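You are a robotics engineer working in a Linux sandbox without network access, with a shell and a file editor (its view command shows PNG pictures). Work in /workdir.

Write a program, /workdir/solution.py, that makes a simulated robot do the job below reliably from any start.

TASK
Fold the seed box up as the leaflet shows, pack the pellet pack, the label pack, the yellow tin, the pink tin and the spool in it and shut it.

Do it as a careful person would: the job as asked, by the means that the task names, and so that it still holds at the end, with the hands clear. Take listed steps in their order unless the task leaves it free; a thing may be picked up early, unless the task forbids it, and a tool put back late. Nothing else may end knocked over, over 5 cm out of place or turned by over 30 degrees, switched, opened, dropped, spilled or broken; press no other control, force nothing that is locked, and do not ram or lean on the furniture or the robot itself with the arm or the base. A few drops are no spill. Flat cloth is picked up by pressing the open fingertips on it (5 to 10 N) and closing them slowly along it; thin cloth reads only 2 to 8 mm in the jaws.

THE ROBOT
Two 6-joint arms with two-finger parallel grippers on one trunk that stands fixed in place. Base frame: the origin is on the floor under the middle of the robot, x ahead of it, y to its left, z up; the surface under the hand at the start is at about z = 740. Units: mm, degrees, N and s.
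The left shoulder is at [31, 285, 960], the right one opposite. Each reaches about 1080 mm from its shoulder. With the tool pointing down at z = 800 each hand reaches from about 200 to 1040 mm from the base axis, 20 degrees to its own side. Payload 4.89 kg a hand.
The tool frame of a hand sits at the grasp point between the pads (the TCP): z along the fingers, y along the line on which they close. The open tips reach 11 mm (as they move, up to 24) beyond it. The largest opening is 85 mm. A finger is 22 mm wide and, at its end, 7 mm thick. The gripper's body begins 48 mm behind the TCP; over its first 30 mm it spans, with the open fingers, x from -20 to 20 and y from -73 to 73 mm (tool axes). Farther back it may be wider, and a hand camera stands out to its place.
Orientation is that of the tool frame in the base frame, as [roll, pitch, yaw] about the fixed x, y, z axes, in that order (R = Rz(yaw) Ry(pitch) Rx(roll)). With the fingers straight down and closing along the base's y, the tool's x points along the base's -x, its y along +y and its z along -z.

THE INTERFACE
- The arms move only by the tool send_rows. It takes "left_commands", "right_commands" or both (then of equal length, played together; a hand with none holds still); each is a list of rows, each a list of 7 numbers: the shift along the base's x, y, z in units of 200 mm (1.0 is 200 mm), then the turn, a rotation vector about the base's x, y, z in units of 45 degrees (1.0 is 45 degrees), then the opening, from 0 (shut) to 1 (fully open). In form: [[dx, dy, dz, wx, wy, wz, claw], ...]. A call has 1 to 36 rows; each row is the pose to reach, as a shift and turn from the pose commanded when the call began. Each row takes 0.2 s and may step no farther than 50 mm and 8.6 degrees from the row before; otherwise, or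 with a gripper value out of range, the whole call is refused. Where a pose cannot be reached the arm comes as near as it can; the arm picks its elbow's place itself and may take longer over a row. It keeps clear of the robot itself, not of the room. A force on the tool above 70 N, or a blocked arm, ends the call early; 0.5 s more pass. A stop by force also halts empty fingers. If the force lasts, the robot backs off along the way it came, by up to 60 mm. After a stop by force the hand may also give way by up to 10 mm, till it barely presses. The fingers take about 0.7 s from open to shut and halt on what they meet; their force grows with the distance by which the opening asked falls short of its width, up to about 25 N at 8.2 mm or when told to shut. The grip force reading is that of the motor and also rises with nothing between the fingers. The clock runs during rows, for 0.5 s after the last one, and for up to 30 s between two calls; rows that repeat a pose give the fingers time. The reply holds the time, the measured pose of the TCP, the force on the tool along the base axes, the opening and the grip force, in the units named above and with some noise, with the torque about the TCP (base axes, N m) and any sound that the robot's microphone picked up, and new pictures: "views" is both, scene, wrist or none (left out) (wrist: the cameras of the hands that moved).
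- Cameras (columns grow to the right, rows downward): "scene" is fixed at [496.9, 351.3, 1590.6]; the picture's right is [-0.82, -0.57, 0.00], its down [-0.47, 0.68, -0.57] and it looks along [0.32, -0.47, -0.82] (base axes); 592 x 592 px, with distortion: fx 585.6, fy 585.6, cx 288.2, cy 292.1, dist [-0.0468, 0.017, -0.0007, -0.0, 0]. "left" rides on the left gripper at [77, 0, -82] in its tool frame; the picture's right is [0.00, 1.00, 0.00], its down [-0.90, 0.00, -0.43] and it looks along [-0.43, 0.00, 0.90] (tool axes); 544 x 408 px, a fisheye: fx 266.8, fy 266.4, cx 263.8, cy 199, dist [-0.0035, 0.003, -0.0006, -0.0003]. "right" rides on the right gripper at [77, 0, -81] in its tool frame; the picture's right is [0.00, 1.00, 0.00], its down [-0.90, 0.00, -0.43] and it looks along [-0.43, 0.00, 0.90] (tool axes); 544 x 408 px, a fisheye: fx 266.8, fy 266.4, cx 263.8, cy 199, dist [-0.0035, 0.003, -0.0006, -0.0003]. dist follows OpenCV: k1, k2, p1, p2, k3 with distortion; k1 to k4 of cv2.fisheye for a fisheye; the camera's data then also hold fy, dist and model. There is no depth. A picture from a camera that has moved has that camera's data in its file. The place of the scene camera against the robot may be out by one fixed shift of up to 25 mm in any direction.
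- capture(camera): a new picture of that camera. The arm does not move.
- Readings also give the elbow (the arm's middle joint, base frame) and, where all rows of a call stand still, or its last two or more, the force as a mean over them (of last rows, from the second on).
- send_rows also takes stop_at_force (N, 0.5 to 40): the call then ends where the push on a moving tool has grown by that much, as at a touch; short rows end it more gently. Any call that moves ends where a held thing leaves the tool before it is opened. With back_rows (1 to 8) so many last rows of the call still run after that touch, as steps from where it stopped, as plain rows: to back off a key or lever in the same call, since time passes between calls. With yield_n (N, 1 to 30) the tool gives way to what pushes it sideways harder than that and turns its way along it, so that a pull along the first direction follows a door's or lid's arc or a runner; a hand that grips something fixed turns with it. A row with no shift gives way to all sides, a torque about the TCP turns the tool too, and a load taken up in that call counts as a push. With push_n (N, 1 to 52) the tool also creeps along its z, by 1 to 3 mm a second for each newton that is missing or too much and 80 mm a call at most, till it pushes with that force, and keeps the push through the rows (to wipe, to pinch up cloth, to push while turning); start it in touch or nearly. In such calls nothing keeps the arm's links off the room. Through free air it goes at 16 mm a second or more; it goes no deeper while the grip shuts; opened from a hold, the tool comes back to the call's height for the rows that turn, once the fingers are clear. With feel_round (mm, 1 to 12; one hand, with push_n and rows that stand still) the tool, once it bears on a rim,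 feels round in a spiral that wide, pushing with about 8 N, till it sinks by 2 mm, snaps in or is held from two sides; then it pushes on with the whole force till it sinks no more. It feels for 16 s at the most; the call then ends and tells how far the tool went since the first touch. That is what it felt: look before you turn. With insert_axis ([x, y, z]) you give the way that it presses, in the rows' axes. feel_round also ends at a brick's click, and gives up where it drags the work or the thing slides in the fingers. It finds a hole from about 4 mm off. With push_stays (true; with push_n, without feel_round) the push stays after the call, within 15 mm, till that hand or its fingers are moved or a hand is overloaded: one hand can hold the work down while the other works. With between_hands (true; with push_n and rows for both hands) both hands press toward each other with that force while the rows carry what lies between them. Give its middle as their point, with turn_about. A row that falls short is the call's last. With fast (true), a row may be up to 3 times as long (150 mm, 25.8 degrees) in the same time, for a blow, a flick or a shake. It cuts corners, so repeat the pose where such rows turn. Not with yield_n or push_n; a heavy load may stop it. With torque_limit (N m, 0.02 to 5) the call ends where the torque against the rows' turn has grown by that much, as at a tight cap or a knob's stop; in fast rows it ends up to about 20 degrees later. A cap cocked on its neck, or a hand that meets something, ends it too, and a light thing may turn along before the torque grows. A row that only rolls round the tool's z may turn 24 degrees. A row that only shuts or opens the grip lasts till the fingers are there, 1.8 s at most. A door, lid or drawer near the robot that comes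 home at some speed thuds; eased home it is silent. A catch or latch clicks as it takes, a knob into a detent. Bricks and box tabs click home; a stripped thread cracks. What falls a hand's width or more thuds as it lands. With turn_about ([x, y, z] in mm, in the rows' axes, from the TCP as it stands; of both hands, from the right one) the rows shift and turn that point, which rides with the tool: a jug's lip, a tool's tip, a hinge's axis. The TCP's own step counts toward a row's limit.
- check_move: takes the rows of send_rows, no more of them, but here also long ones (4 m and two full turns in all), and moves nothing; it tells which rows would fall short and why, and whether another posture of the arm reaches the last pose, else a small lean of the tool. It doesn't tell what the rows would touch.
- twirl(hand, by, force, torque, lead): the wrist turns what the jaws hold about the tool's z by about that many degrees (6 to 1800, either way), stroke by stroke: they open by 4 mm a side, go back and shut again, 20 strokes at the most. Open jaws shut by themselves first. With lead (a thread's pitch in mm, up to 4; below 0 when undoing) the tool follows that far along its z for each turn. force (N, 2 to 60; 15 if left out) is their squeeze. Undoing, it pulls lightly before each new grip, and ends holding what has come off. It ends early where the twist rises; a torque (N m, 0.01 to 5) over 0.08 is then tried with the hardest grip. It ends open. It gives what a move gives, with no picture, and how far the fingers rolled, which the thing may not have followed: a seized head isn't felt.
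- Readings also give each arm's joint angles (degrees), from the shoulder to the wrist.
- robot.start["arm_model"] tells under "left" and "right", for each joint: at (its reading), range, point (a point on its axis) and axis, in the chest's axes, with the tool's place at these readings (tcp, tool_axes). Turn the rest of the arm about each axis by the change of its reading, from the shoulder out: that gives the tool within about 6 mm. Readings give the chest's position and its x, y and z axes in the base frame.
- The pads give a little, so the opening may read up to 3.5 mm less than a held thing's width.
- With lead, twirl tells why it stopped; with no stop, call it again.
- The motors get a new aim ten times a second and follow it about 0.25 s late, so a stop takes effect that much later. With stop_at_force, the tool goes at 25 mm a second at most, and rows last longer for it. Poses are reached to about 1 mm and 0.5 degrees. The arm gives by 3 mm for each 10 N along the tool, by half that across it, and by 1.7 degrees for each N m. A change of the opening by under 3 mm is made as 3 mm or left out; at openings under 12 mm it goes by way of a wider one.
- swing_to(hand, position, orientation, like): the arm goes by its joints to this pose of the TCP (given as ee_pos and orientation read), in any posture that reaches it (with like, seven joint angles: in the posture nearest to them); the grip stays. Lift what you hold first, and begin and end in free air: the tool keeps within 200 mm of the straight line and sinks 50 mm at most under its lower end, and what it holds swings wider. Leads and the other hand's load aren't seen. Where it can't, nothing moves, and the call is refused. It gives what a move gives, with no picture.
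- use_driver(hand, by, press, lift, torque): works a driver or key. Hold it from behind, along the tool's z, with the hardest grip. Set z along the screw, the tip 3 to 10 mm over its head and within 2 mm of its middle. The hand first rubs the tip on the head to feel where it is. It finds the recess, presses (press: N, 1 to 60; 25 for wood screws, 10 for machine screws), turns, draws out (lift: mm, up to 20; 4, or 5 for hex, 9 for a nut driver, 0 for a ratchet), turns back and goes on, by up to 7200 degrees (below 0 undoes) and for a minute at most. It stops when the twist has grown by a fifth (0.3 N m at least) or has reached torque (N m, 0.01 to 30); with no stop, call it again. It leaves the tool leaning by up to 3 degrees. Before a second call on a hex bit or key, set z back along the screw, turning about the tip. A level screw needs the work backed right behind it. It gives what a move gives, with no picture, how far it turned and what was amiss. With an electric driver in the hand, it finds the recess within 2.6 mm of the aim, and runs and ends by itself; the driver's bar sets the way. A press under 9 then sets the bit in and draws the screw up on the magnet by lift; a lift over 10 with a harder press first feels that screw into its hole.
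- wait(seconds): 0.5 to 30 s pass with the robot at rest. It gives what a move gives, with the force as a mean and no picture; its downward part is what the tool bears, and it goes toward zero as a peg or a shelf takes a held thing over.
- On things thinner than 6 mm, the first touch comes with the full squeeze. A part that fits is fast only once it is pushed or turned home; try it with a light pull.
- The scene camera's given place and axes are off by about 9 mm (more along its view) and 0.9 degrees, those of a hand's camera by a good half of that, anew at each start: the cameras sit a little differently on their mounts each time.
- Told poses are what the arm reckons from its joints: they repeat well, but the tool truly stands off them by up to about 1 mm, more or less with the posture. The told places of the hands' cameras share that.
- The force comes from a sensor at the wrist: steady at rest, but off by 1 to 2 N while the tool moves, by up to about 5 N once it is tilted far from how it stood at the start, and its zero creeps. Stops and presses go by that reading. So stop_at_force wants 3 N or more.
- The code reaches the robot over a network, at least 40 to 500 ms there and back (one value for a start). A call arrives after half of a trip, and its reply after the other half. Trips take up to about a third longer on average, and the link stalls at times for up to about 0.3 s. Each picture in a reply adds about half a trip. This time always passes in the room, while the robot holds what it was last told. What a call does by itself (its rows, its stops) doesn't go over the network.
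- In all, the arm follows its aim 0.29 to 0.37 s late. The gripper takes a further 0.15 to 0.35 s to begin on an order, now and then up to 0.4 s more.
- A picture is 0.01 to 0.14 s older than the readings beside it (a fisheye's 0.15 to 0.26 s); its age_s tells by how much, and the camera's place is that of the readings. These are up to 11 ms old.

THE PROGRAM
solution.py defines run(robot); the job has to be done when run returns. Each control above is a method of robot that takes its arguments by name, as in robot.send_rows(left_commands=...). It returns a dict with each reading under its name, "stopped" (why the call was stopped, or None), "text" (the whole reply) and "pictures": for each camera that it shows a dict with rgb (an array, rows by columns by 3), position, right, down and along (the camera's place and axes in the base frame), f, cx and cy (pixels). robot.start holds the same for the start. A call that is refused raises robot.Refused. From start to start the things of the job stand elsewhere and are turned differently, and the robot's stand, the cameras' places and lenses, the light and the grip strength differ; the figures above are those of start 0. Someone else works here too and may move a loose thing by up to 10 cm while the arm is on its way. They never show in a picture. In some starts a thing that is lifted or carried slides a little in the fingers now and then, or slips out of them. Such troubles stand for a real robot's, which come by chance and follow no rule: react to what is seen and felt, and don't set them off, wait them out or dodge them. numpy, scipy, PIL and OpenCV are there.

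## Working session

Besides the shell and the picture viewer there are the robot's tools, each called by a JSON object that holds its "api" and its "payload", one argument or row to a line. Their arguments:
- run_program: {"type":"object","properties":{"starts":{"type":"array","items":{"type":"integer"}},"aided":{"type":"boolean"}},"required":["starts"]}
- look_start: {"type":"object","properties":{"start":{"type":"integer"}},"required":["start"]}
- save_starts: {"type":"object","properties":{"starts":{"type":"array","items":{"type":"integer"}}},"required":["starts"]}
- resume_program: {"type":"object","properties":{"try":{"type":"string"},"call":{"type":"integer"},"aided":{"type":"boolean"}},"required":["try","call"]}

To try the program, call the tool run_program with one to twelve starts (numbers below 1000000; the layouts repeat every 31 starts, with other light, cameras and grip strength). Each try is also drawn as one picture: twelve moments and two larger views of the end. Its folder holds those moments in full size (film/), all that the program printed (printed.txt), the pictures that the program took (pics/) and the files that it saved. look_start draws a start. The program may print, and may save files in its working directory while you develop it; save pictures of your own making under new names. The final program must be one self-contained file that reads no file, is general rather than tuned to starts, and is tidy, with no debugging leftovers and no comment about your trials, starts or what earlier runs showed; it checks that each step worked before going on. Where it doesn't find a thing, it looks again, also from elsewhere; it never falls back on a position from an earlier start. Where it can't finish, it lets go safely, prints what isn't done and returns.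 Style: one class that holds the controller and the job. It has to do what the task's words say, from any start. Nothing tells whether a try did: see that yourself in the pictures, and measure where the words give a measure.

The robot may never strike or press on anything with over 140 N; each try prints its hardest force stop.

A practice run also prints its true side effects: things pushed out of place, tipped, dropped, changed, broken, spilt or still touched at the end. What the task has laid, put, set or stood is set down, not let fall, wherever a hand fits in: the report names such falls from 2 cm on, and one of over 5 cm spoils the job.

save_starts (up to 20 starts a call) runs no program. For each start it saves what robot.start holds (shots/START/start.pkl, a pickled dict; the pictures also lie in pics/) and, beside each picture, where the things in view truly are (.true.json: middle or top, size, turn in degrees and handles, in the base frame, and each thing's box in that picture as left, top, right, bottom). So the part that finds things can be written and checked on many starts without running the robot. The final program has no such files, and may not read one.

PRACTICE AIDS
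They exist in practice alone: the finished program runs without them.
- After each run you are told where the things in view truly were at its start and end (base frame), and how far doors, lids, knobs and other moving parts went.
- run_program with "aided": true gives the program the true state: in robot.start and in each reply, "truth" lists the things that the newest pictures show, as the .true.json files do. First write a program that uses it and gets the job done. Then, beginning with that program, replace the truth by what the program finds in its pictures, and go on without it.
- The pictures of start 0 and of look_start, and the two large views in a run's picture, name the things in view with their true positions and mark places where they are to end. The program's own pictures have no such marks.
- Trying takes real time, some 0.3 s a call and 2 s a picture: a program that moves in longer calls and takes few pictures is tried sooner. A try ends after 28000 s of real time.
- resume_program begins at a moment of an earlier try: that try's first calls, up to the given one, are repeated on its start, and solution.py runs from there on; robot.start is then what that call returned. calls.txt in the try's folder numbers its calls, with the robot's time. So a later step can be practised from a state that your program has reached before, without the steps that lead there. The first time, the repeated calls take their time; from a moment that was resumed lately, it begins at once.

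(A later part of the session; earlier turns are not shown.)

```bash
cd /workdir/w; cat job.py
```

```text
class Job(See):
    def note(self,*a): pass

    # Looking

    def look_from(self, h, tip, z=-Z, x=X):
        q = self.square_pose(tip, z, x)
        self.go(h, shifted(self.aim[h], Z * max(0, self.headroom - self.tip(h)[2])), q, rest=2)
        return self.look(h)

    def survey(self):
        """Find the blank, the table's edge and the five things, and true up both hand cameras on the blank."""
        self.move(rest=2, left=[self.pose([-40, -430, 300])], right=[self.pose([-20, 20, 290])])
        sights = [self.look(h) for h in HANDS]
        sights += [self.look_from('right', [-70, y, 220], x=[.2, j, 0]) for y, j in ((60, 1), (-10, -1))]
        self.park('right')
        sights += [self.look_from('left', [-70, y, 220], [-.25, 0, -1], [.3, -1, 0]) for y in (-230, -430)]
        if not (self.find_box(sights) and self.calibrate(sights)):
            return False
        self.find_edge(sights)
        for name in THINGS:
            self.find_thing(name, sights)
        return True

    def locate_box(self, reach=14):
        self.park('left')
        for tip in ([-20, 60, self.headroom + 120], [-60, 0, self.headroom + 170]):
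            sight = self.look_from('right', tip)
            if self.fit_box(sight, reach) or self.fit_box(sight, 40) or self.find_box([sight]) and self.fit_box(sight, 30):
                return sight
        raise Failed('the box is not as it should be')

    # Bringing the blank to the table's edge

    def room_at(self, name, place):
        """The gap between a thing and the box at this place."""
        return gap(placed(box_solids(self.folds), place), thing_solids(THINGS[name], self.places[name])[0]).min()

    def next_stroke(self, goal):
        now = self.box_place()
        spin = wrap(goal[2] - now[2])
        if abs(spin) > 50:
            pivot = np.array([self.edge + 95, goal[1] - 120, 0])
            yaw = now[2] + np.clip(spin, -45, 45) * (np.linalg.norm((self.world(MIDDLE) - pivot)[:2]) < 40)
            goal = np.r_[(pivot - turn(Z * yaw) @ MIDDLE)[:2], yaw]
        return np.r_[goal[:2] - now[:2], wrap(goal[2] - now[2])]

    def drag_point(self, h, way):
        """The point of the blank that stays on the table and in reach all the way and lies farthest to the hand's side."""
        def usable(point):
            track = np.vstack([placed([point], self.box_place() + way * t) for t in np.linspace(0, 1, 5)])
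            reach = np.linalg.norm((track - ARM_FOOT[h])[:, :2], axis=1).max() - WRIST * sin(DRAG_TILT[h])
            return track[:, 0].min() > self.edge + 15 and reach < REACH
        side = lambda point: placed([point], self.box_place() + way / 2)[0][1] * ARM_FOOT[h][1]
        return max(filter(usable, DRAG_POINTS), key=side, default=None)

    def drag(self, way, force=12):
        """Slide and turn the flat blank under one fingertip of each hand."""
        for way in (way, way * .6, way * .3):
            points = {h: self.drag_point(h, way) for h in HANDS}
            if all(p is not None for p in points.values()):
                break
        else:
            raise Failed('the blank is out of reach')
        start, ends = self.box_place(), {}
        at = lambda point, t: placed([point], start + way * t)[0]
        for h, tilt in DRAG_TILT.items():
            away = unit((at(points[h], .5) - ARM_FOOT[h]) * [1, 1, 0])
            ends[h] = points[h] + Z * (CARD + 11 * sin(tilt)), frame(-Z * cos(tilt) + away * sin(tilt), -away)

        def poses(*stations):
            return {h: [Pose(at(p, t) + Z * up - R[:, 2] * overreach(0), R, 0) for t, up in stations] for h, (p, R) in ends.items()}
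        self.go('right', *poses((0, 110))['right'])
        self.move(rest=2, **poses((0, 110), (0, 25), (0, 5)))
        for h in HANDS:
            self.tare(h)
        self.move(step=4, rest=2, **poses((0, -force / 2)))
        n = int(max(np.linalg.norm(way[:2]), abs(way[2]) * 4) / 10) + 2
        self.move(rest=1, **poses(*((t, -force / 2) for t in np.arange(1, n + 1) / n)))
        self.note('drag')
        self.move(**poses((1, 4), (1, 120)))
        self.set_box(start + way / OVERSHOOT)

    def set_aside(self, name):
        """Put a thing down on bare table, left of where the box is folded."""
        h, spots = 'left', GRID.reshape(-1, 3)
        self.park('right')
        self.fetch(name)
        start = self.places.pop(name)
        free = (blur(self.bare, ring(0, 70)).ravel() > .97) & (spots[:, 1] > 70) & (np.linalg.norm(spots - ARM_FOOT[h], axis=1) < REACH)
        for place in self.places.values():
            free &= np.linalg.norm(spots[:, :2] - place[:2], axis=1) > 110
        if not free.any():
            raise Failed(f'there is no room to set the {name} aside')
        spot = min(spots[free, :2], key=lambda s: np.linalg.norm(s - start[:2]))
        held, way = self.aim[h], np.r_[spot - start[:2], 0]
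        if self.carry(shifted(held, 36 * Z), shifted(held, way + 36 * Z), shifted(held, way + 10 * Z)):
            self.go(h, shifted(held, way - 4 * Z), step=4, stop_at_force=4)
            self.let_go(name)
            self.places[name] = start + way

    def place_blank(self):
        goal = np.array([self.edge + JUT, FOLD_AT, 180])
        for _ in range(16):
            way = self.next_stroke(goal)
            sweep = lambda n: min(self.room_at(n, self.box_place() + way * t) for t in np.linspace(.1, 1.1, 11))
            blocking = [n for n in self.places if self.room_at(n, goal) < 25 or sweep(n) < 3]
            if blocking:
                self.set_aside(blocking[0])
            elif abs(way[0]) < 3 and abs(way[1]) < 15 and abs(wrap(self.box_place()[2] - 180)) < 1.5:
                return
            else:
                self.drag(way * OVERSHOOT)
            self.locate_box(25)
        raise Failed('the blank does not follow the fingers')

    # Folding

    def hold(self, h, x, y, force=25, side=(0, 0), lean=None, tilt=30, g=0):
        if lean is None:
            lean = [.4, -.9, 0] if h == 'left' else [.1, 1, 0]
        lean = unit(lean)
        R = frame(-Z * cos(tilt) - lean * sin(tilt), Y if h == 'left' else -Y)
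        q = self.pose([x, y, CARD + abs(R[2, :2]) @ [11, 7]], R[:, 2], R[:, 0], g)
        self.go(h, *self.route(h, q), shifted(q, 20 * Z), shifted(q, 5 * Z), rest=2)
        self.tare(h)
        self.nudge(h, [0, 0, -5 - .35 * force], step=4, rest=2)
        self.press(h, [*side, force])
        self.note('hold', h)

    def behind(self, panel, angle, radius):
        """The right fingertip against the outer face of a panel that stands at this angle."""
        out, along = panel.out, X + Y - abs(panel.out)
        tilt = np.interp(angle, [55, 95], [30, 0]) if out[0] > 0 else 15 * out[1]
        corner = (out * (panel.hinge + radius * cos(angle) + 1.5 * sin(angle)) + along * panel.fold_at
                  + Z * (1.5 + radius * sin(angle) - 1.5 * cos(angle)))
        tip = corner + 11 * (out * cos(tilt) - Z * sin(tilt))
        return self.pose(tip, -Z * cos(tilt) - out * sin(tilt) - .25 * Y * along[1], abs(out))

    def overfold(self, panel, first, top):
        at = lambda a: self.behind(panel, a, panel.length - 12)
        for a in (first, 65, 65):
            self.go('right', *map(at, np.linspace(a, top, int((top - a) / 8) + 1)), rest=4, step=15)
            self.note('over', 'right')
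            self.go('right', *map(at, np.linspace(top, 65, 8)))
        self.go('right', shifted(self.aim['right'], 15 * self.axes @ panel.out))

    def hook_panel(self, panel):
        under = self.behind(panel, -35, panel.length)
        outside_it = shifted(under, 25 * self.axes @ panel.out)
        self.go('right', *self.route('right', outside_it), outside_it, under, rest=1)
        return -25

    def lift_panel(self, panel, force=16):
        h, out, along = 'right', panel.out, X + Y - abs(panel.out)
        at = lambda d, up: self.pose(out * (panel.hinge + panel.length + 11 + d) + along * panel.lift_at + Z * up, -Z, abs(out))
        self.press('left', 34 * Z - 8 * out)
        self.go(h, *self.route(h, at(7, 5)), at(7, 20), at(7, 5), rest=2)
        self.tare(h)
        self.go(h, at(7, -1.5), at(-4, -1.5), step=3, rest=2)
        self.note('edge', h)
        self.press(h, force * out + 2 * Z, 2)
        squeeze = self.axes.T @ (self.aim[h].p - self.measured(h).p)
        start = shifted(self.aim[h], -squeeze[2] * Z)
        r = panel.length + squeeze @ out
        arc = lambda a: shifted(start, self.axes @ (-out * (r - r * cos(a) + sin(a)) + Z * (r * sin(a) + cos(a))))
        self.go(h, *map(arc, (0, 4, 9, 15, 22, 30, 38, 46, 54, 62)), rest=2)
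        self.note('arc')
        first = self.behind(panel, 8, panel.length + 8)
        self.go(h, at(-16, panel.length - 4), at(8, panel.length - 6), shifted(first, 25 * Z), first, step=20)
        return 18

    def fold_panel(self, panel):
        """Fold a side, a wing or the flap so far that it springs back to its upright rest."""
        halves = [panel.out[0] >= 0, panel.out[0] <= 0]
        angle, top = 0, panel.overfold
        for _ in range(3):
            if angle < 20:
                first = self.hook_panel(panel) if panel.out[0] > 0 else self.lift_panel(panel)
            else:
                first = min(angle - 10, 55)
                q = self.behind(panel, first - 10, panel.length + 8)
                self.go('right', *self.route('right', q), q)
            self.overfold(panel, first, top)
            q = self.pose([-20, 150 if panel.name == 'side' else 340, 170], x=[.3, 1, 0])
            self.go('right', *self.route('right', q), q, rest=2)
            angle = self.fold_angle(self.look('right'), panel.name, halves)
            self.note('angle', panel.name, angle)
            if angle > panel.least:
                return
            if angle > 60:
                top = min(top + 1.3 * (panel.least - 3 - angle), 178)
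        raise Failed(f'a {panel.name} of the box does not stay up')

    def fold_sides(self):
        self.park('right')
        self.hold('left', 10, -25, side=(-2, 0))
        for half, panel in enumerate((NEAR_SIDE, FAR_SIDE)):
            self.folds['front ear'][half] = self.folds['back ear'][half] = -18
            self.fold_panel(panel)

    def ear_pose(self, h, k, j, a):
        along, out = np.array([-k * sin(a), j * cos(a), 0]), np.array([k * cos(a), j * sin(a), 0])
        x = Y if h == 'right' and j < 0 else X
        half = 11 * abs(out @ x) + 7 * np.sqrt(1 - (out @ x) ** 2)
        return self.pose([k * 103, j * 83.2, 13] + 44 * along + (half + 1.5) * out, [-.2 * max(out[0], -.5 if j < 0 else -1), -.1 if h == 'right' else .1, -1], x)

    def fold_ear(self, h, k, j, top):
        at = lambda a: self.ear_pose(h, k, j, a)
        angles = self.folds['back ear' if j > 0 else 'front ear']
        first = min(angles[int(k < 0)] - 22, -35)
        self.go(h, *self.route(h, at(first)), shifted(at(first), 60 * Z))
        self.go(h, *map(at, np.linspace(first, top, int((top - first) / 8))), rest=4, step=15)
        self.go(h, *map(at, np.linspace(top, 55, 8)), shifted(at(55), 110 * Z))
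        angles[int(k < 0)] = 90

    def erect_side(self, h, k):
        at = lambda x: self.pose([k * x, -60, 36], [0, -.1 if h == 'right' else .1, -1], Y if h == 'right' else X)
        half = 7 if h == 'right' else 11
        self.go(h, *self.route(h, at(135), 90), at(135))
        self.go(h, at(99 + half), step=8, rest=2)
        self.go(h, at(135), shifted(at(135), 90 * Z))

    def fold_ears(self):
        self.rise('left', 25)
        self.hold('left', 40, -62)
        for k, j, top in ((1, 1, 170), (-1, 1, 170), (-1, -1, 162)):
            self.fold_ear('right', k, j, top)
        self.erect_side('right', -1)
        self.brace_tray()
        self.fold_ear('left', 1, -1, 165)
        self.erect_side('left', 1)

    def brace_tray(self):
        self.park('right')
        self.locate_box()
        self.hold('right', -10, 30, lean=Y, g=50)

    def front_pose(self, x, y, z, tilt, g=0, lean=0):
        """(y, z): tip of the inner pad"""
        R = turn([lean, 0, 0]) @ frame([-sin(tilt), 0, -cos(tilt)], X)
        return self.pose(np.array([x, y, z]) - (Y * cos(lean) + Z * sin(lean)) * g / 2, R[:, 2], R[:, 0], g)

    def hook_front(self, hinge=-86.6, radius=38, top=85):
        h = 'left'

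        def at(a):
            z = 1.5 + radius * sin(a) - 8 * cos(a)
            return self.front_pose(np.interp(z, [-12, 10], [93, 82]), hinge - radius * cos(a) - 9 * sin(a),
                                   z - 5 * cos(a), np.interp(a, [25, 90], [55, 25]))
        first = -np.degrees(7 / radius)
        out = 35 * self.axes @ X
        self.go(h, shifted(at(first), out + 140 * Z), shifted(at(first), out), rest=1)
        self.go(h, at(first), step=8, rest=1)
        self.go(h, *map(at, np.linspace(first, top, 20)), rest=5)
        self.go(h, *map(at, np.linspace(top, 25, 8)), shifted(at(25), out), shifted(at(25), out + 110 * Z))
        self.folds['front'][:] = 48

    def crease_front(self):
        """Roll the front wall over with the shut fingers, which brace each other, so that its creases stay bent."""
        h = 'left'
        at = lambda w: self.front_pose(40, *w, 10)
        over = [(-145, 76), (-115, 88), (-95, 91), (-81, 89), (-68, 83), (-56, 72), (-48, 60), (-44, 48)]
        down = [(-42, 37), (-44, 27), (-48, 18), (-53, 12)]
        self.go(h, *self.route(h, at((-195, 55))), at((-195, 55)), step=30)
        self.tare(h)
        self.go(h, *map(at, over), step=8, rest=1); self.note('over', h)
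        for _ in range(3):
            self.go(h, *map(at, down), step=5, rest=5); self.note('down', h)
            self.go(h, *map(at, [*down[-2::-1], over[-1]]), step=8); self.note('up', h)
        self.go(h, *map(at, [(-50, 70), (-70, 95), (-90, 115)]), step=10)

    def roll_front(self):
        h = 'left'
        at = lambda y, z, lean, g=52: self.front_pose(52, y, z, 10, g, lean)
        self.go(h, at(-92, 112, 25), at(-90, 92, 25), rest=2)
        self.tare(h)
        for w in [(-70, 71, 25), (-56, 60, 25), (-46, 51, 20), (-43, 41, 15), (-45, 31, 8, 47), (-50, 22, 0, 42), (-57, 14, 0, 35),
                  (-63, 9, 0, 29), (-66, 8, 0, 25)]:
            self.go(h, at(*w), step=5, rest=2); self.note(w, h)
            if np.linalg.norm(self.force(h)) > 22:
                raise Failed('the front wall jams')
        self.rise('right', 20)
        self.go(h, at(-81, 8, 0, 0), rest=5, step=2); self.note('shut', h)
        self.go(h, self.aim[h]._replace(g=30), rest=3)
        self.rise(h, 80)

    def click_front(self):
        h = 'left'
        q = self.pose([30, -82.5, 58], [-.2, .1, -1])
        self.go(h, shifted(q, 25 * Z), shifted(q, 4 * Z), rest=3)
        self.tare(h)
        self.nudge(h, -17 * Z, step=3, rest=2)
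        self.press(h, 26 * Z, mask=Z); self.note('rim', h)
        self.rise(h)

    def fold_front(self):
        self.rise('right')
        self.brace_tray()
        self.hook_front()
        self.rise('right')
        self.brace_tray()
        self.crease_front()
        self.clicks = 0
        self.roll_front()
        self.click_front()
        self.rise('right')
        for name, angle in (('side', 89.5), ('front', 89.5), ('rim', 86), ('liner', 94)):
            self.folds[name][:] = angle
        self.locate_box()
        if self.clicks < 2:
            raise Failed('the tabs of the front wall have not clicked home')

    def slide_tray(self, goal):
        h = 'left'
        self.park('right')
        q = self.pose([40, -83.3, 22], [-.2, 0, -1], X, 35)
        self.go(h, *self.route(h, q, 90), q)
        self.go(h, q._replace(g=0), rest=4)
        self.set_box(goal)
        self.go(h, self.pose([40, -83.3, 20], [-.2, 0, -1]), step=10, swing=3, rest=2)
        self.go(h, self.aim[h]._replace(g=24), rest=3)
        self.locate_box()

    def fold_lid_edges(self):
        self.slide_tray([self.edge + JUT, PACK_AT, 180])
        self.go('right', self.pose([0, 400, 200]))
        self.hold('left', -10, 200, lean=[.6, -.8, 0], tilt=35, side=(-2, 0))
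        for panel in (NEAR_WING, FAR_WING, FLAP):
            self.fold_panel(panel)

    def behind_lid(self, x, angle, radius=145, up=1):
        """The right fingertip against the outer face of the lid, at the summed angle of back wall and lid."""
        wall = min(angle, 90) if up > 0 else np.interp(angle, [0, 45, 140], [0, 45, 90])
        along, out = np.array([0, cos(angle), sin(angle)]), np.array([0, sin(angle), -cos(angle)])
        hinge = np.array([x, 86.6 + 51 * cos(wall), 1.5 + 51 * sin(wall)])
        tilt = np.interp(angle, [50, 150], [50, 25])
        z, top = np.array([0, -sin(tilt), -cos(tilt)]), np.array([0, -cos(tilt), sin(tilt)])
        gap = 1.5 + 20 * max(0, np.tan(np.radians(90 - tilt - angle)) if angle < 60 else 0)
        if up > 0:
            return self.pose(hinge + radius * along + (gap + 2 + 7 * abs(out @ top)) * out, z - .25 * X, X)
        return self.pose(hinge + radius * along + (gap + 11 * abs(out @ top)) * out, z, -top)

    def raise_back(self):
        h = 'right'
        self.rise('left')
        self.hold('left', 0, -25)
        at = lambda a: self.behind_lid(88, a)
        start = shifted(at(-3), 40 * self.axes @ Y)
        self.go(h, *self.route(h, start), shifted(start, 30 * Z), start, at(-3), step=30, rest=1)
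        self.go(h, *map(at, np.linspace(0, 105, 26)), rest=8)
        self.go(h, *map(at, np.linspace(100, 25, 12)), shifted(at(25), 70 * self.axes @ Y), shifted(at(25), 90 * self.axes @ Y + 140 * Z))
        self.rise('left')
        self.folds['back'][:], self.folds['lid'][:] = 38, 1
        self.headroom = 220
        self.locate_box()

    # Packing

    def room_for(self, name, points):
        return min([gap(thing_solids(THINGS[n], p), points).min() for n, p in self.places.items() if n != name] + [15])

    def grasp(self, name):
        """The side from which the left hand leans over the thing, the room for its fingers and the reach it lacks."""
        thing, spot = THINGS[name], np.r_[self.places[name][:2], TABLE]
        home = azimuth(ARM_FOOT['left'] - spot)
        if thing.length == thing.width:
            bearings = home + np.array([0, 20, -20, 40, -40, 60, -60, 85, -85])
        else:
            bearings = [home + wrap(2 * (self.places[name][2] - home)) / 2]
        fingers = np.array([(x, j * (thing.width / 2 + 15), 0) for x in (-12, 0, 20) for j in (-1, 1)])
        room, bearing = max(((self.room_for(name, spot + fingers @ turn(Z * b).T), b) for b in bearings), key=lambda c: min(c[0], 5))
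        lean = turn(Z * bearing) @ X
        return lean, room, np.linalg.norm((spot + lean * WRIST * sin(TILT) - ARM_FOOT['left'])[:2]) - REACH

    def lane(self, name, length):
        """The free way, and its room, along which a thing can be drawn toward the left arm."""
        spot = np.r_[self.places[name][:2], TABLE]
        corners = thing_solids(THINGS[name], self.places[name])[0]
        ways = [turn(Z * a) @ unit((ARM_FOOT['left'] - spot) * [1, 1, 0]) * length / cos(a) for a in (0, 15, -15, 30, -30, 45, -45)]
        rooms = [self.room_for(name, np.vstack([corners + way * t for t in np.linspace(.2, 1, 8)])) for way in ways]
        return ways[np.argmax(rooms)], max(rooms)

    def easy(self, name):
        _, room, lack = self.grasp(name)
        return room >= 5 if lack < 0 else self.lane(name, lack + 30)[1] >= 15

    def draw_near(self, name, length):
        h, spot = 'left', np.r_[self.places[name][:2], TABLE + THINGS[name].height]
        away = unit((spot - ARM_FOOT[h]) * [1, 1, 0])
        R = frame(-Z * cos(45) + away * sin(45), np.cross(Z, away))
        q = Pose(spot + 3 * away + 5 * Z - R[:, 2] * overreach(0), R, 0)
        self.go(h, shifted(q, 60 * Z - 40 * away), shifted(q, 20 * Z), shifted(q, 5 * Z), rest=2)
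        self.go(h, shifted(q, -3 * Z), step=4, rest=1); self.note('on top', h)
        way = self.lane(name, length)[0]
        self.go(h, shifted(self.aim[h], way), step=12, rest=1)
        self.go(h, shifted(self.aim[h], 70 * Z))
        self.places[name][:2] += way[:2]

    def search(self, name):
        """Look for a thing from high above and from several sides."""
        for x, y, j in ((720, 150, 0), (780, 250, -1), (780, 50, -1), (680, -50, 0), (700, 420, -1)):
            R = frame([.2, 0, -1], [-.3 - (j == 0), -j, 0])
            self.rise('left')
            self.go('left', Pose(np.array([x, y, TABLE + 280]), R, 85), rest=2)
            if self.find_thing(name, [self.look('left')]):
                return
        raise Failed(f'the {name} is not to be seen')

    def fetch(self, name):
        h, thing = 'left', THINGS[name]
        for _ in range(8):
            if name not in self.places:
                self.search(name)
            lean, _, lack = self.grasp(name)
            spot = np.r_[self.places[name][:2], TABLE]
            R = frame(-Z * cos(TILT) - lean * sin(TILT), lean)
            at = lambda tip, g: Pose(tip - R[:, 2] * overreach(g), R, g)
            above = spot + 75 * Z + 10 * lean + unit((ARM_FOOT[h] - spot) * [1, 1, 0]) * max(0, lack)
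            self.go(h, at(above, 85), rest=2)
            if not self.find_thing(name, [self.look(h)]):
                del self.places[name]
                continue
            if np.linalg.norm(self.places[name][:2] - spot[:2]) > 15:
                continue
            lean, _, lack = self.grasp(name)
            if lack > 0:
                self.draw_near(name, lack + 30)
                continue
            R = frame(-Z * cos(TILT) - lean * sin(TILT), lean)
            tip = np.r_[self.places[name][:2], TABLE + GRIP_HEIGHT] - 3 * lean
            self.go(h, at(tip + 30 * Z, thing.width + 16), rest=1)
            if not self.go(h, at(tip, thing.width + 16), step=5, stop_at_force=6):
                self.go(h, self.aim[h]._replace(g=thing.width - 6), rest=4)
                self.note('gripped', h)
                if abs(self.measured(h).g - thing.width + 1) < 3.5:
                    return
            self.go(h, self.aim[h]._replace(g=thing.width + 20), rest=3)
            self.rise(h, 80)
        raise Failed(f'the {name} cannot be picked up')

    def carry(self, *ways):
        """Move the left hand with what it holds; False if that slips out."""
        self.carrying = True
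        try:
            self.go('left', *ways, rest=1)
            return True
        except Slipped:
            self.rise('left')
            return False
        finally:
            self.carrying = False

    def let_go(self, name):
        self.go('left', self.aim['left']._replace(g=THINGS[name].width + 9), rest=3)
        self.rise('left', 100)

    def stow(self, name):
        h = 'left'
        g = self.aim[h].g
        at = lambda x, y, up: self.pose([x - 3, y, GRIP_HEIGHT + up], [-sin(TILT), 0, -cos(TILT)], X, g)
        x, y = THINGS[name].slot
        lifted = shifted(self.aim[h], 36 * Z)
        clear = shifted(lifted, self.axes @ Y * min(0, -160 - self.tip(h)[1]))
        if not self.carry(lifted, clear, at(x, -160, 36), at(x, -145, 64), at(x, y, 64)):
            return False
        for shift in (0, 6, -6):
            self.go(h, at(x + shift, y, 55))
            self.go(h, at(x + shift, y, -3), step=5, stop_at_force=4)
            self.note('set down', h)
            if self.tip(h)[2] < GRIP_HEIGHT + CARD + 10:
                break
        self.let_go(name)
        self.go(h, shifted(self.aim[h], self.axes @ Y * (-170 - y)))
        return True

    def pack(self):
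        self.park('right')
        self.headroom, waiting = 110, list(THINGS)
        for _ in range(len(THINGS) + 6):
            for name in waiting:
                if name not in self.places:
                    self.search(name)
            nearest = min(waiting, key=lambda n: np.linalg.norm(self.places[n][:2] - ARM_FOOT['left'][:2]))
            name = next(filter(self.easy, waiting), nearest)
            self.fetch(name)
            del self.places[name]
            if self.stow(name):
                waiting.remove(name)
            if not waiting:
                self.headroom = 220
                return
        raise Failed('things keep slipping out of the fingers')

    # Shutting

    def shut(self):
        self.locate_box()
        at = lambda a: self.behind_lid(10, a, 110, -1)
        start = shifted(at(35), 80 * self.axes @ Y)
        self.go('right', shifted(start, 60 * self.axes @ Y + 170 * Z), shifted(start, 40 * self.axes @ Y + 40 * Z), start, at(35))
        horn = self.pose([0, -87, 56.5], [0, .18, -1], -Y)
        self.go('left', shifted(horn, 60 * Z), shifted(horn, 20 * Z), shifted(horn, 5 * Z), rest=2)
        self.tare('left')
        self.nudge('left', -11 * Z, step=4, rest=2)
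        self.press('left', [0, 0, 18])
        self.go('right', *map(at, np.linspace(35, 135, 26)), rest=2)
        self.tare('right')
        for first, last in ((135, 150), (150, 160), (160, 170)):
            self.go('right', *map(at, np.linspace(first, last, 5)), rest=2); self.note(last)
            if np.linalg.norm(self.force('right')) > 12:
                raise Failed('the lid jams')
        self.nudge('left', [0, -5, 14])
        self.nudge('left', [40, -150, 70])
        self.go('right', at(183), step=4, rest=2)
        self.press('right', 7 * Z, mask=Z); self.note('lid down', 'right')
        for _ in range(3):
            self.robot.wait(seconds=30)
        self.nudge('right', 25 * Z, step=2, rest=2)
        self.headroom = 130
        for name, angle in (('back', 88), ('lid', 92), ('flap', 88)):
            self.folds[name][:] = angle
        self.locate_box()
        self.fit_box(self.look_from('right', [70, 20, 150], [-.3, 0, -1]))

    STEPS = ('survey', 'place_blank', 'fold_sides', 'fold_ears', 'fold_front', 'fold_lid_edges', 'raise_back', 'pack', 'shut')
```

```bash
cd /workdir/w; cat see.py
```

```text
import cv2
from scipy.ndimage import map_coordinates

TABLE = 740.
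CELL = 4
GRID = np.stack(np.meshgrid(np.arange(480, 1160, CELL), np.arange(-820, 660, CELL), 0, indexing='ij'), -1)[:, :, 0]
Sight = namedtuple('Sight', 'hand picture masks outlines')
Thing = namedtuple('Thing', 'colour length width height slot')
THINGS = {'pellet pack': Thing('green', 75, 40, 24, (-46, -36)),
          'label pack': Thing('white', 85, 30, 20, (41, -36)),
          'yellow tin': Thing('yellow', 50, 50, 22, (-59, 30)),
          'pink tin': Thing('pink', 50, 50, 22, (0, 30)),
          'spool': Thing('brown', 44, 44, 26, (56, 30))}

# The half of the blank at x > 0: each panel's parent, the way that it lies from its crease, the crease, the corners.
HALF_BLANK = {
    'base': (None, None, 0, [(101.5, -86.6), (101.5, 86.6)]),
    'side': ('base', X, 101.5, [(101.5, -83.2), (152.7, -83.2), (152.7, 83.2), (101.5, 83.2)]),
    'front ear': ('side', -Y, 83.2, [(104, -83.2), (150.5, -83.2), (150.5, -122), (141, -141.5), (104, -141.5)]),
    'back ear': ('side', Y, 83.2, [(104, 83.2), (150.5, 83.2), (150.5, 122), (141, 141.5), (104, 141.5)]),
    'front': ('base', -Y, 86.6, [(101.5, -86.6), (101.5, -137.7)]),
    'rim': ('front', -Y, 137.7, [(98.5, -137.7), (98.5, -144.4)]),
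    'liner': ('rim', -Y, 144.4, [(98.5, -144.4), (96.5, -193)]),
    'tab': ('liner', X, 0, [(37, -190), (37, -196), (73, -196), (73, -190)]),
    'back': ('base', Y, 86.6, [(101.5, 86.6), (101.5, 137.6)]),
    'lid': ('back', Y, 137.6, [(97, 137.6), (97, 301)]),
    'wing': ('lid', X, 97, [(97, 143), (108, 147), (120, 157.5), (131, 172), (140, 190), (140, 279), (97, 293)]),
    'flap': ('lid', Y, 301, [(92, 301), (81, 343)])}


def slab(corners, low, high):
    return np.array([(x, y, z) for x, y in corners for z in (low, high)])


def box_solids(folds):
    """The corners of the box's panels at these fold angles; a pair of angles is (near, far)."""
    halves = []
    for half, mirror in enumerate(([1, 1, 1], [-1, 1, 1])):
        frames, solids = {None: (np.eye(3), np.zeros(3))}, {}
        for name, (parent, out, crease, corners) in HALF_BLANK.items():
            R, p = frames[parent]
            angle = np.broadcast_to(folds.get(name, 0), 2)[half]
            if angle:
                bend, pivot = turn(np.cross(out, Z) * angle), out * crease + Z * CARD / 2
                R, p = R @ bend, p + R @ (pivot - bend @ pivot)
            frames[name] = R, p
            solids[name] = (slab(corners, 0, CARD) @ R.T + p) * mirror
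        halves.append(solids)
    near, far = halves
    return [s for n in near for s in ([np.vstack([near[n], far[n]])] if len(near[n]) == 4 else [near[n], far[n]])]


def placed(solids, place):
    R = turn(Z * place[2])
    return [s @ R.T + [place[0], place[1], TABLE] for s in solids]


def outside(solids, eye, rays):
    """By what angle (radians) each ray passes outside of the convex solids; below 0 it hits one."""
    nearest = np.full(len(rays), np.inf)
    for solid in solids:
        d = solid - eye
        hull = d[cv2.convexHull(np.float32(d[:, :2] / -d[:, 2:]), returnPoints=False)[:, 0]]
        normals = np.cross(hull, np.roll(hull, -1, 0))
        normals /= np.linalg.norm(normals, axis=1, keepdims=True) + 1e-9
        nearest = np.minimum(nearest, (rays @ normals.T).max(1))
    return nearest


def lens(picture, angle):
    return angle * np.polyval([*picture['dist'][::-1], 1], angle ** 2)


def pixel_rays(picture, pixels):
    flat = (pixels - [picture['cx'], picture['cy']]) / [picture['f'], picture['fy']]
    radius = np.linalg.norm(flat, axis=1, keepdims=True) + 1e-9
    angle = radius.copy()
    for _ in range(5):
        angle += radius - lens(picture, angle)
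    return np.c_[flat / radius * np.sin(angle), np.cos(angle)]


def ray_pixels(picture, rays):
    radius = np.linalg.norm(rays[..., :2], axis=-1, keepdims=True) + 1e-9
    flat = rays[..., :2] / radius * lens(picture, np.arctan2(radius, rays[..., 2:]))
    return flat * [picture['f'], picture['fy']] + [picture['cx'], picture['cy']]


def tints(picture):
    """Warmth, greenness and lightness of each pixel, as logarithms."""
    r, g, b = np.moveaxis(np.log(cv2.GaussianBlur(np.float32(picture['rgb']), (0, 0), .8) + 8), 2, 0)
    return np.dstack([r - b, g - (r + b) / 2, (r + g + b) / 3])


def table_tint(picture):
    lit = tints(picture).reshape(-1, 3)
    lit = lit[lit[:, 2] > np.log(70)]
    return np.median(lit[lit[:, 0] < np.percentile(lit[:, 0], 5) + .12], 0)


def colour_masks(tint):
    warm, green, light = np.moveaxis(tint, -1, 0)
    blue = warm < np.interp(light, [.1, .3], [.17, .1])
    grey = ~blue & (warm < .52) & (abs(green) < .06)
    return {'table': blue & (abs(green) < .08) & (light > -1),
            'floor': grey & (light > -1.1) & (light < -.1),
            'white': grey & (light > -.45),
            'brown': (warm > .55) & (green > -.06) & (green < .11) & (light > -1.15),
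            'green': (green > .15) & (green > .6 * warm) & (light > -1.2),
            'yellow': (green > .11) & (green > .16 * warm) & (green < .5 * warm) & (light > -1.2),
            'pink': (green < -.13) & (light > -1)}


def outline(picture, tint, ground):
    """The rays, to a fraction of a pixel, along which the ground borders on something, and that thing's colour."""
    ground = cv2.GaussianBlur(np.float32(ground), (0, 0), 1.2)
    contours = cv2.findContours(np.uint8(ground > .5), cv2.RETR_LIST, cv2.CHAIN_APPROX_NONE)[0]
    points = np.vstack([np.zeros((0, 2), int), *(c[:, 0] for c in contours)])
    normals = -np.dstack(np.gradient(ground)[::-1])[points[:, 1], points[:, 0]]
    normals /= np.linalg.norm(normals, axis=1, keepdims=True) + 1e-9
    steps = np.arange(-2, 4.6, .5)
    across = (points[:, None] + normals[:, None] * steps[:, None]).T[::-1]
    rgb = np.float32(picture['rgb'])
    profile = map_coordinates(rgb[..., 0] - rgb[..., 2], across, order=1, mode='nearest')
    low, high = profile[:2].mean(0), profile[-3:].mean(0)
    share = np.clip((profile - low) / np.maximum(high - low, 1), 0, 1)
    points = points + normals * (steps[-1] + .25 - .5 * share.sum(0))[:, None]
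    beyond = [map_coordinates(t, across[:, -3], order=1, mode='nearest') for t in np.moveaxis(tint, 2, 0)]
    return pixel_rays(picture, points), colour_masks(np.stack(beyond, -1))


def viewpoint(sight, fix):
    """The camera's place and axes, with the correction of its mount."""
    axes = np.array([sight.picture[k] for k in ('right', 'down', 'along')], float).T
    return sight.picture['position'] + axes @ fix[:3], axes @ turn(fix[3:])


def on_plane(eye, rays, z):
    return eye + rays * (z - eye[2]) / np.minimum(rays[:, 2:], -1e-3)


def gap(solids, points):
    """How far, seen from above, the points lie outside of the solids."""
    eye = np.array([800, 0, 1e5])
    return outside(solids, eye, (np.c_[points[:, :2], np.full(len(points), TABLE)] - eye) / eye[2]) * eye[2]


def thing_solids(thing, place):
    if thing.length == thing.width:
        corners = [(thing.width / 2 * cos(a), thing.width / 2 * sin(a)) for a in range(0, 360, 15)]
    else:
        corners = [(k * thing.length / 2, j * thing.width / 2) for k in (-1, 1) for j in (-1, 1)]
    return placed([slab(corners, 0, thing.height)], place)


def ring(inner, outer):
    """A kernel on the map's grid that averages between two radii."""
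    steps = np.arange(-int(outer / CELL), int(outer / CELL) + 1) * CELL
    radius = np.hypot(steps[:, None], steps)
    kernel = np.float32((radius >= inner) & (radius <= outer))
    return kernel / kernel.sum()


def blur(image, kernel):
    return cv2.filter2D(image, -1, kernel, borderType=cv2.BORDER_CONSTANT)


def adjust(residuals, guess, spread, gates):
    """Robust least squares about a guess; residuals (pixels) beyond the shrinking gate do not count."""
    guess, prior = np.array(guess, float), np.diag(1 / np.asarray(spread, float))
    x = guess.copy()
    for gate in gates:
        r = residuals(x)
        weight = np.clip(1 - (r / gate) ** 2, 0, None) / gate
        slopes = np.stack([residuals(x + e) - r for e in np.eye(len(x)) * .05], 1) / .05
        x -= np.linalg.lstsq(np.vstack([slopes * weight[:, None], prior]), np.r_[r * weight, prior @ (x - guess)])[0]
    return x, residuals(x)


class See(Core):
    def __init__(self, robot):
        super().__init__(robot)
        self.table_tint, self.mount = {}, {h: np.zeros(6) for h in HANDS}
        self.edge, self.bare, self.places = None, None, {}
        self.folds = {name: np.zeros(2) for name in HALF_BLANK}

    def look(self, h):
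        picture = self.robot.capture(camera=h)['pictures'][h]
        return self.read(h, picture)

    def read(self, h, picture):
        tint = tints(picture) - self.table_tint.setdefault(h, table_tint(picture))
        masks = colour_masks(tint)
        rays, beyond = outline(picture, tint, masks['table'])
        sight = Sight(h, picture, masks, {'any': rays, 'card': rays[beyond['brown']], 'grey': rays[beyond['floor'] | beyond['white']]})
        if self.edge:
            rays, beyond = outline(picture, tint, masks['floor'])
            eye, axes = viewpoint(sight, self.mount[h])
            off_table = on_plane(eye, rays @ axes.T, TABLE)[:, 0] < self.edge - 4
            sight.outlines['card'] = np.vstack([sight.outlines['card'], rays[beyond['brown'] & off_table]])
        return sight

    def map_of(self, sight, colour, height):
        """Where the sight shows this colour, on a level grid at that height over the table."""
        eye, axes = viewpoint(sight, self.mount[sight.hand])
        pixels = ray_pixels(sight.picture, (GRID + Z * (TABLE + height) - eye) @ axes)
        return cv2.remap(np.float32(sight.masks[colour]), np.float32(pixels), None, cv2.INTER_LINEAR)

    def misfit(self, sight, rays, solids, mount=None):
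        """How many pixels each ray passes outside of the solids."""
        eye, axes = viewpoint(sight, self.mount[sight.hand] if mount is None else mount)
        return outside(solids, eye, rays @ axes.T) * sight.picture['f']

    def shadow_of(self, sight, solids, height):
        """Where, on the grid at that height, the sight is in line with the solids."""
        eye = viewpoint(sight, self.mount[sight.hand])[0]
        rays = GRID.reshape(-1, 3) + Z * (TABLE + height) - eye
        return outside(solids, eye, rays).reshape(GRID.shape[:2]) < 4

    def rays_near(self, sight, colour, solids, within):
        rays = sight.outlines[colour]
        return rays[abs(self.misfit(sight, rays, solids)) < within]

    def find_box(self, sights, yaws=range(0, 360, 4)):
        """Set the box's place roughly, by sliding its ground plan over the map of the card."""
        card = np.clip(sum(self.map_of(s, 'brown', CARD) - self.map_of(s, 'table', CARD) for s in sights), -1, 1)
        best, solids = [], box_solids(self.folds)
        for yaw in yaws:
            shape = np.zeros((181, 181), np.float32)
            for solid in placed(solids, (0, 0, yaw)):
                cv2.fillConvexPoly(shape, cv2.convexHull(np.int32(np.round(solid[:, 1::-1] / CELL + 90))), 1)
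            score = blur(card, shape / shape.sum())
            best.append((score.max(), *GRID.reshape(-1, 3)[score.argmax(), :2], yaw))
        score, *place = max(best)
        if score > .5:
            self.set_box(place)
        return score > .5

    def calibrate(self, sights):
        """Fit the flat blank and the mounts of both cameras to the outlines in all sights."""
        flat, place = box_solids({}), self.box_place()
        rays = [self.rays_near(s, 'card', placed(flat, place), 25) for s in sights]

        def residuals(x):
            solids, mount = placed(flat, x[:3]), dict(zip(HANDS, x[3:].reshape(2, 6)))
            return np.concatenate([self.misfit(s, r, solids, mount[s.hand]) for s, r in zip(sights, rays)])
        x, r = adjust(residuals, np.r_[place, np.zeros(12)], [20, 20, 5] + 2 * ([4] * 3 + [.5] * 3), [25, 16, 10, 6, 4, 3, 2, 1.5, 1.5])
        self.mount = dict(zip(HANDS, x[3:].reshape(2, 6)))
        self.set_box(x[:3])
        self.note('calibrated', r)
        return np.mean(abs(r) < 1) > .6

    def find_edge(self, sights):
        found = []
        for sight in sights:
            eye, axes = viewpoint(sight, self.mount[sight.hand])
            points = on_plane(eye, sight.outlines['grey'] @ axes.T, TABLE)
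            found += [x for x, y, _ in points if 450 < x < eye[0] and abs(y - eye[1]) < 350]
        found = np.array(found)
        self.edge = np.median(found[abs(found - np.median(found)) < 6])
        self.bare = np.max([self.map_of(sight, 'table', 0) for sight in sights], 0)

    def find_thing(self, name, sights):
        """Update the thing's place if one of the sights shows it on the table."""
        thing, fits = THINGS[name], []
        reach = np.hypot(thing.length, thing.width * (thing.length > thing.width)) / 2
        for sight in sights:
            colour, table = (self.map_of(sight, c, thing.height * .7) for c in (thing.colour, 'table'))
            if thing.colour == 'brown':
                colour[self.shadow_of(sight, self.box_now(), thing.height * .7)] = 0
            score = blur(colour, ring(0, reach * .8)) * blur(table - 2 * colour, ring(reach + 12, reach + 24))
            if score.max() < .05:
                continue
            spot = GRID.reshape(-1, 3)[score.argmax(), :2]
            rays = self.rays_near(sight, 'any', thing_solids(thing, (*spot, 0)), 45)
            eye = viewpoint(sight, self.mount[sight.hand])[0]
            scale = sight.picture['f'] / np.linalg.norm(eye - [*spot, TABLE])
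            girth = scale * (thing.width * np.pi if thing.length == thing.width else 2 * (thing.length + thing.width))
            for yaw in range(0, 180, 180 if thing.length == thing.width else 30):
                x, r = adjust(lambda x: self.misfit(sight, rays, thing_solids(thing, x)), (*spot, yaw), (20, 20, 60),
                              np.geomspace(12 * scale, 3, 7))
                if colour[gap(thing_solids(thing, x), GRID.reshape(-1, 3)).reshape(colour.shape) < 0].mean() > .4:
                    fits.append((np.sum(abs(r) < 1.5) / girth, *x))
        support, *place = max(fits, default=[0])
        self.note('thing', name, support, place)
        if support > .45:
            self.places[name] = np.array(place)
        return support > .45

    def set_box(self, place):
        self.origin, self.axes = np.array([place[0], place[1], TABLE]), turn(Z * place[2])

    def box_place(self):
        return np.r_[self.origin[:2], azimuth(self.axes[:, 0])]

    def box_now(self):
        return placed(box_solids(self.folds), self.box_place())

    def fit_box(self, sight, reach=14):
        """Update the box's place and its raised panels; False where the outline does not agree with them."""
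        free = [(n, halves) for n, (*_, corners) in HALF_BLANK.items()
                for halves in ([[0], [1]] if len(corners) > 2 else [[0, 1]]) if self.folds[n][halves].any()]

        def folds_of(x):
            folds = {n: a.copy() for n, a in self.folds.items()}
            for (n, halves), angle in zip(free, x[3:]):
                folds[n][halves] = angle
            return folds
        solids_of = lambda x: placed(box_solids(folds_of(x)), x[:3])
        guess = np.r_[self.box_place(), [self.folds[n][halves[0]] for n, halves in free]]
        rays = self.rays_near(sight, 'card', solids_of(guess), reach + 20)
        x, r = adjust(lambda x: self.misfit(sight, rays, solids_of(x)), guess, [reach, reach, reach / 3] + [5] * len(free),
                      np.geomspace(reach, 1.5, 9))
        good, stray = np.sum(abs(r) < 1.2), np.sum(r > 3)
        self.note('fit', good, stray, x, free)
        if good < 200 or stray > good / 4:
            return False
        self.set_box(x[:3])
        self.folds = folds_of(x)
        return True

    def fold_angle(self, sight, name, halves):
        """The angle of a panel that best explains the outline."""
        def score(angle):
            folds = {**self.folds, name: np.where(halves, angle, self.folds[name])}
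            r = self.misfit(sight, sight.outlines['card'], placed(box_solids(folds), self.box_place()))
            return np.sum(1 / (1 + (r / 2) ** 2))
        self.folds[name] = np.where(halves, max(np.arange(0., 121, 2), key=score), self.folds[name])
        self.fit_box(sight)
        return self.folds[name][np.argmax(halves)]
```

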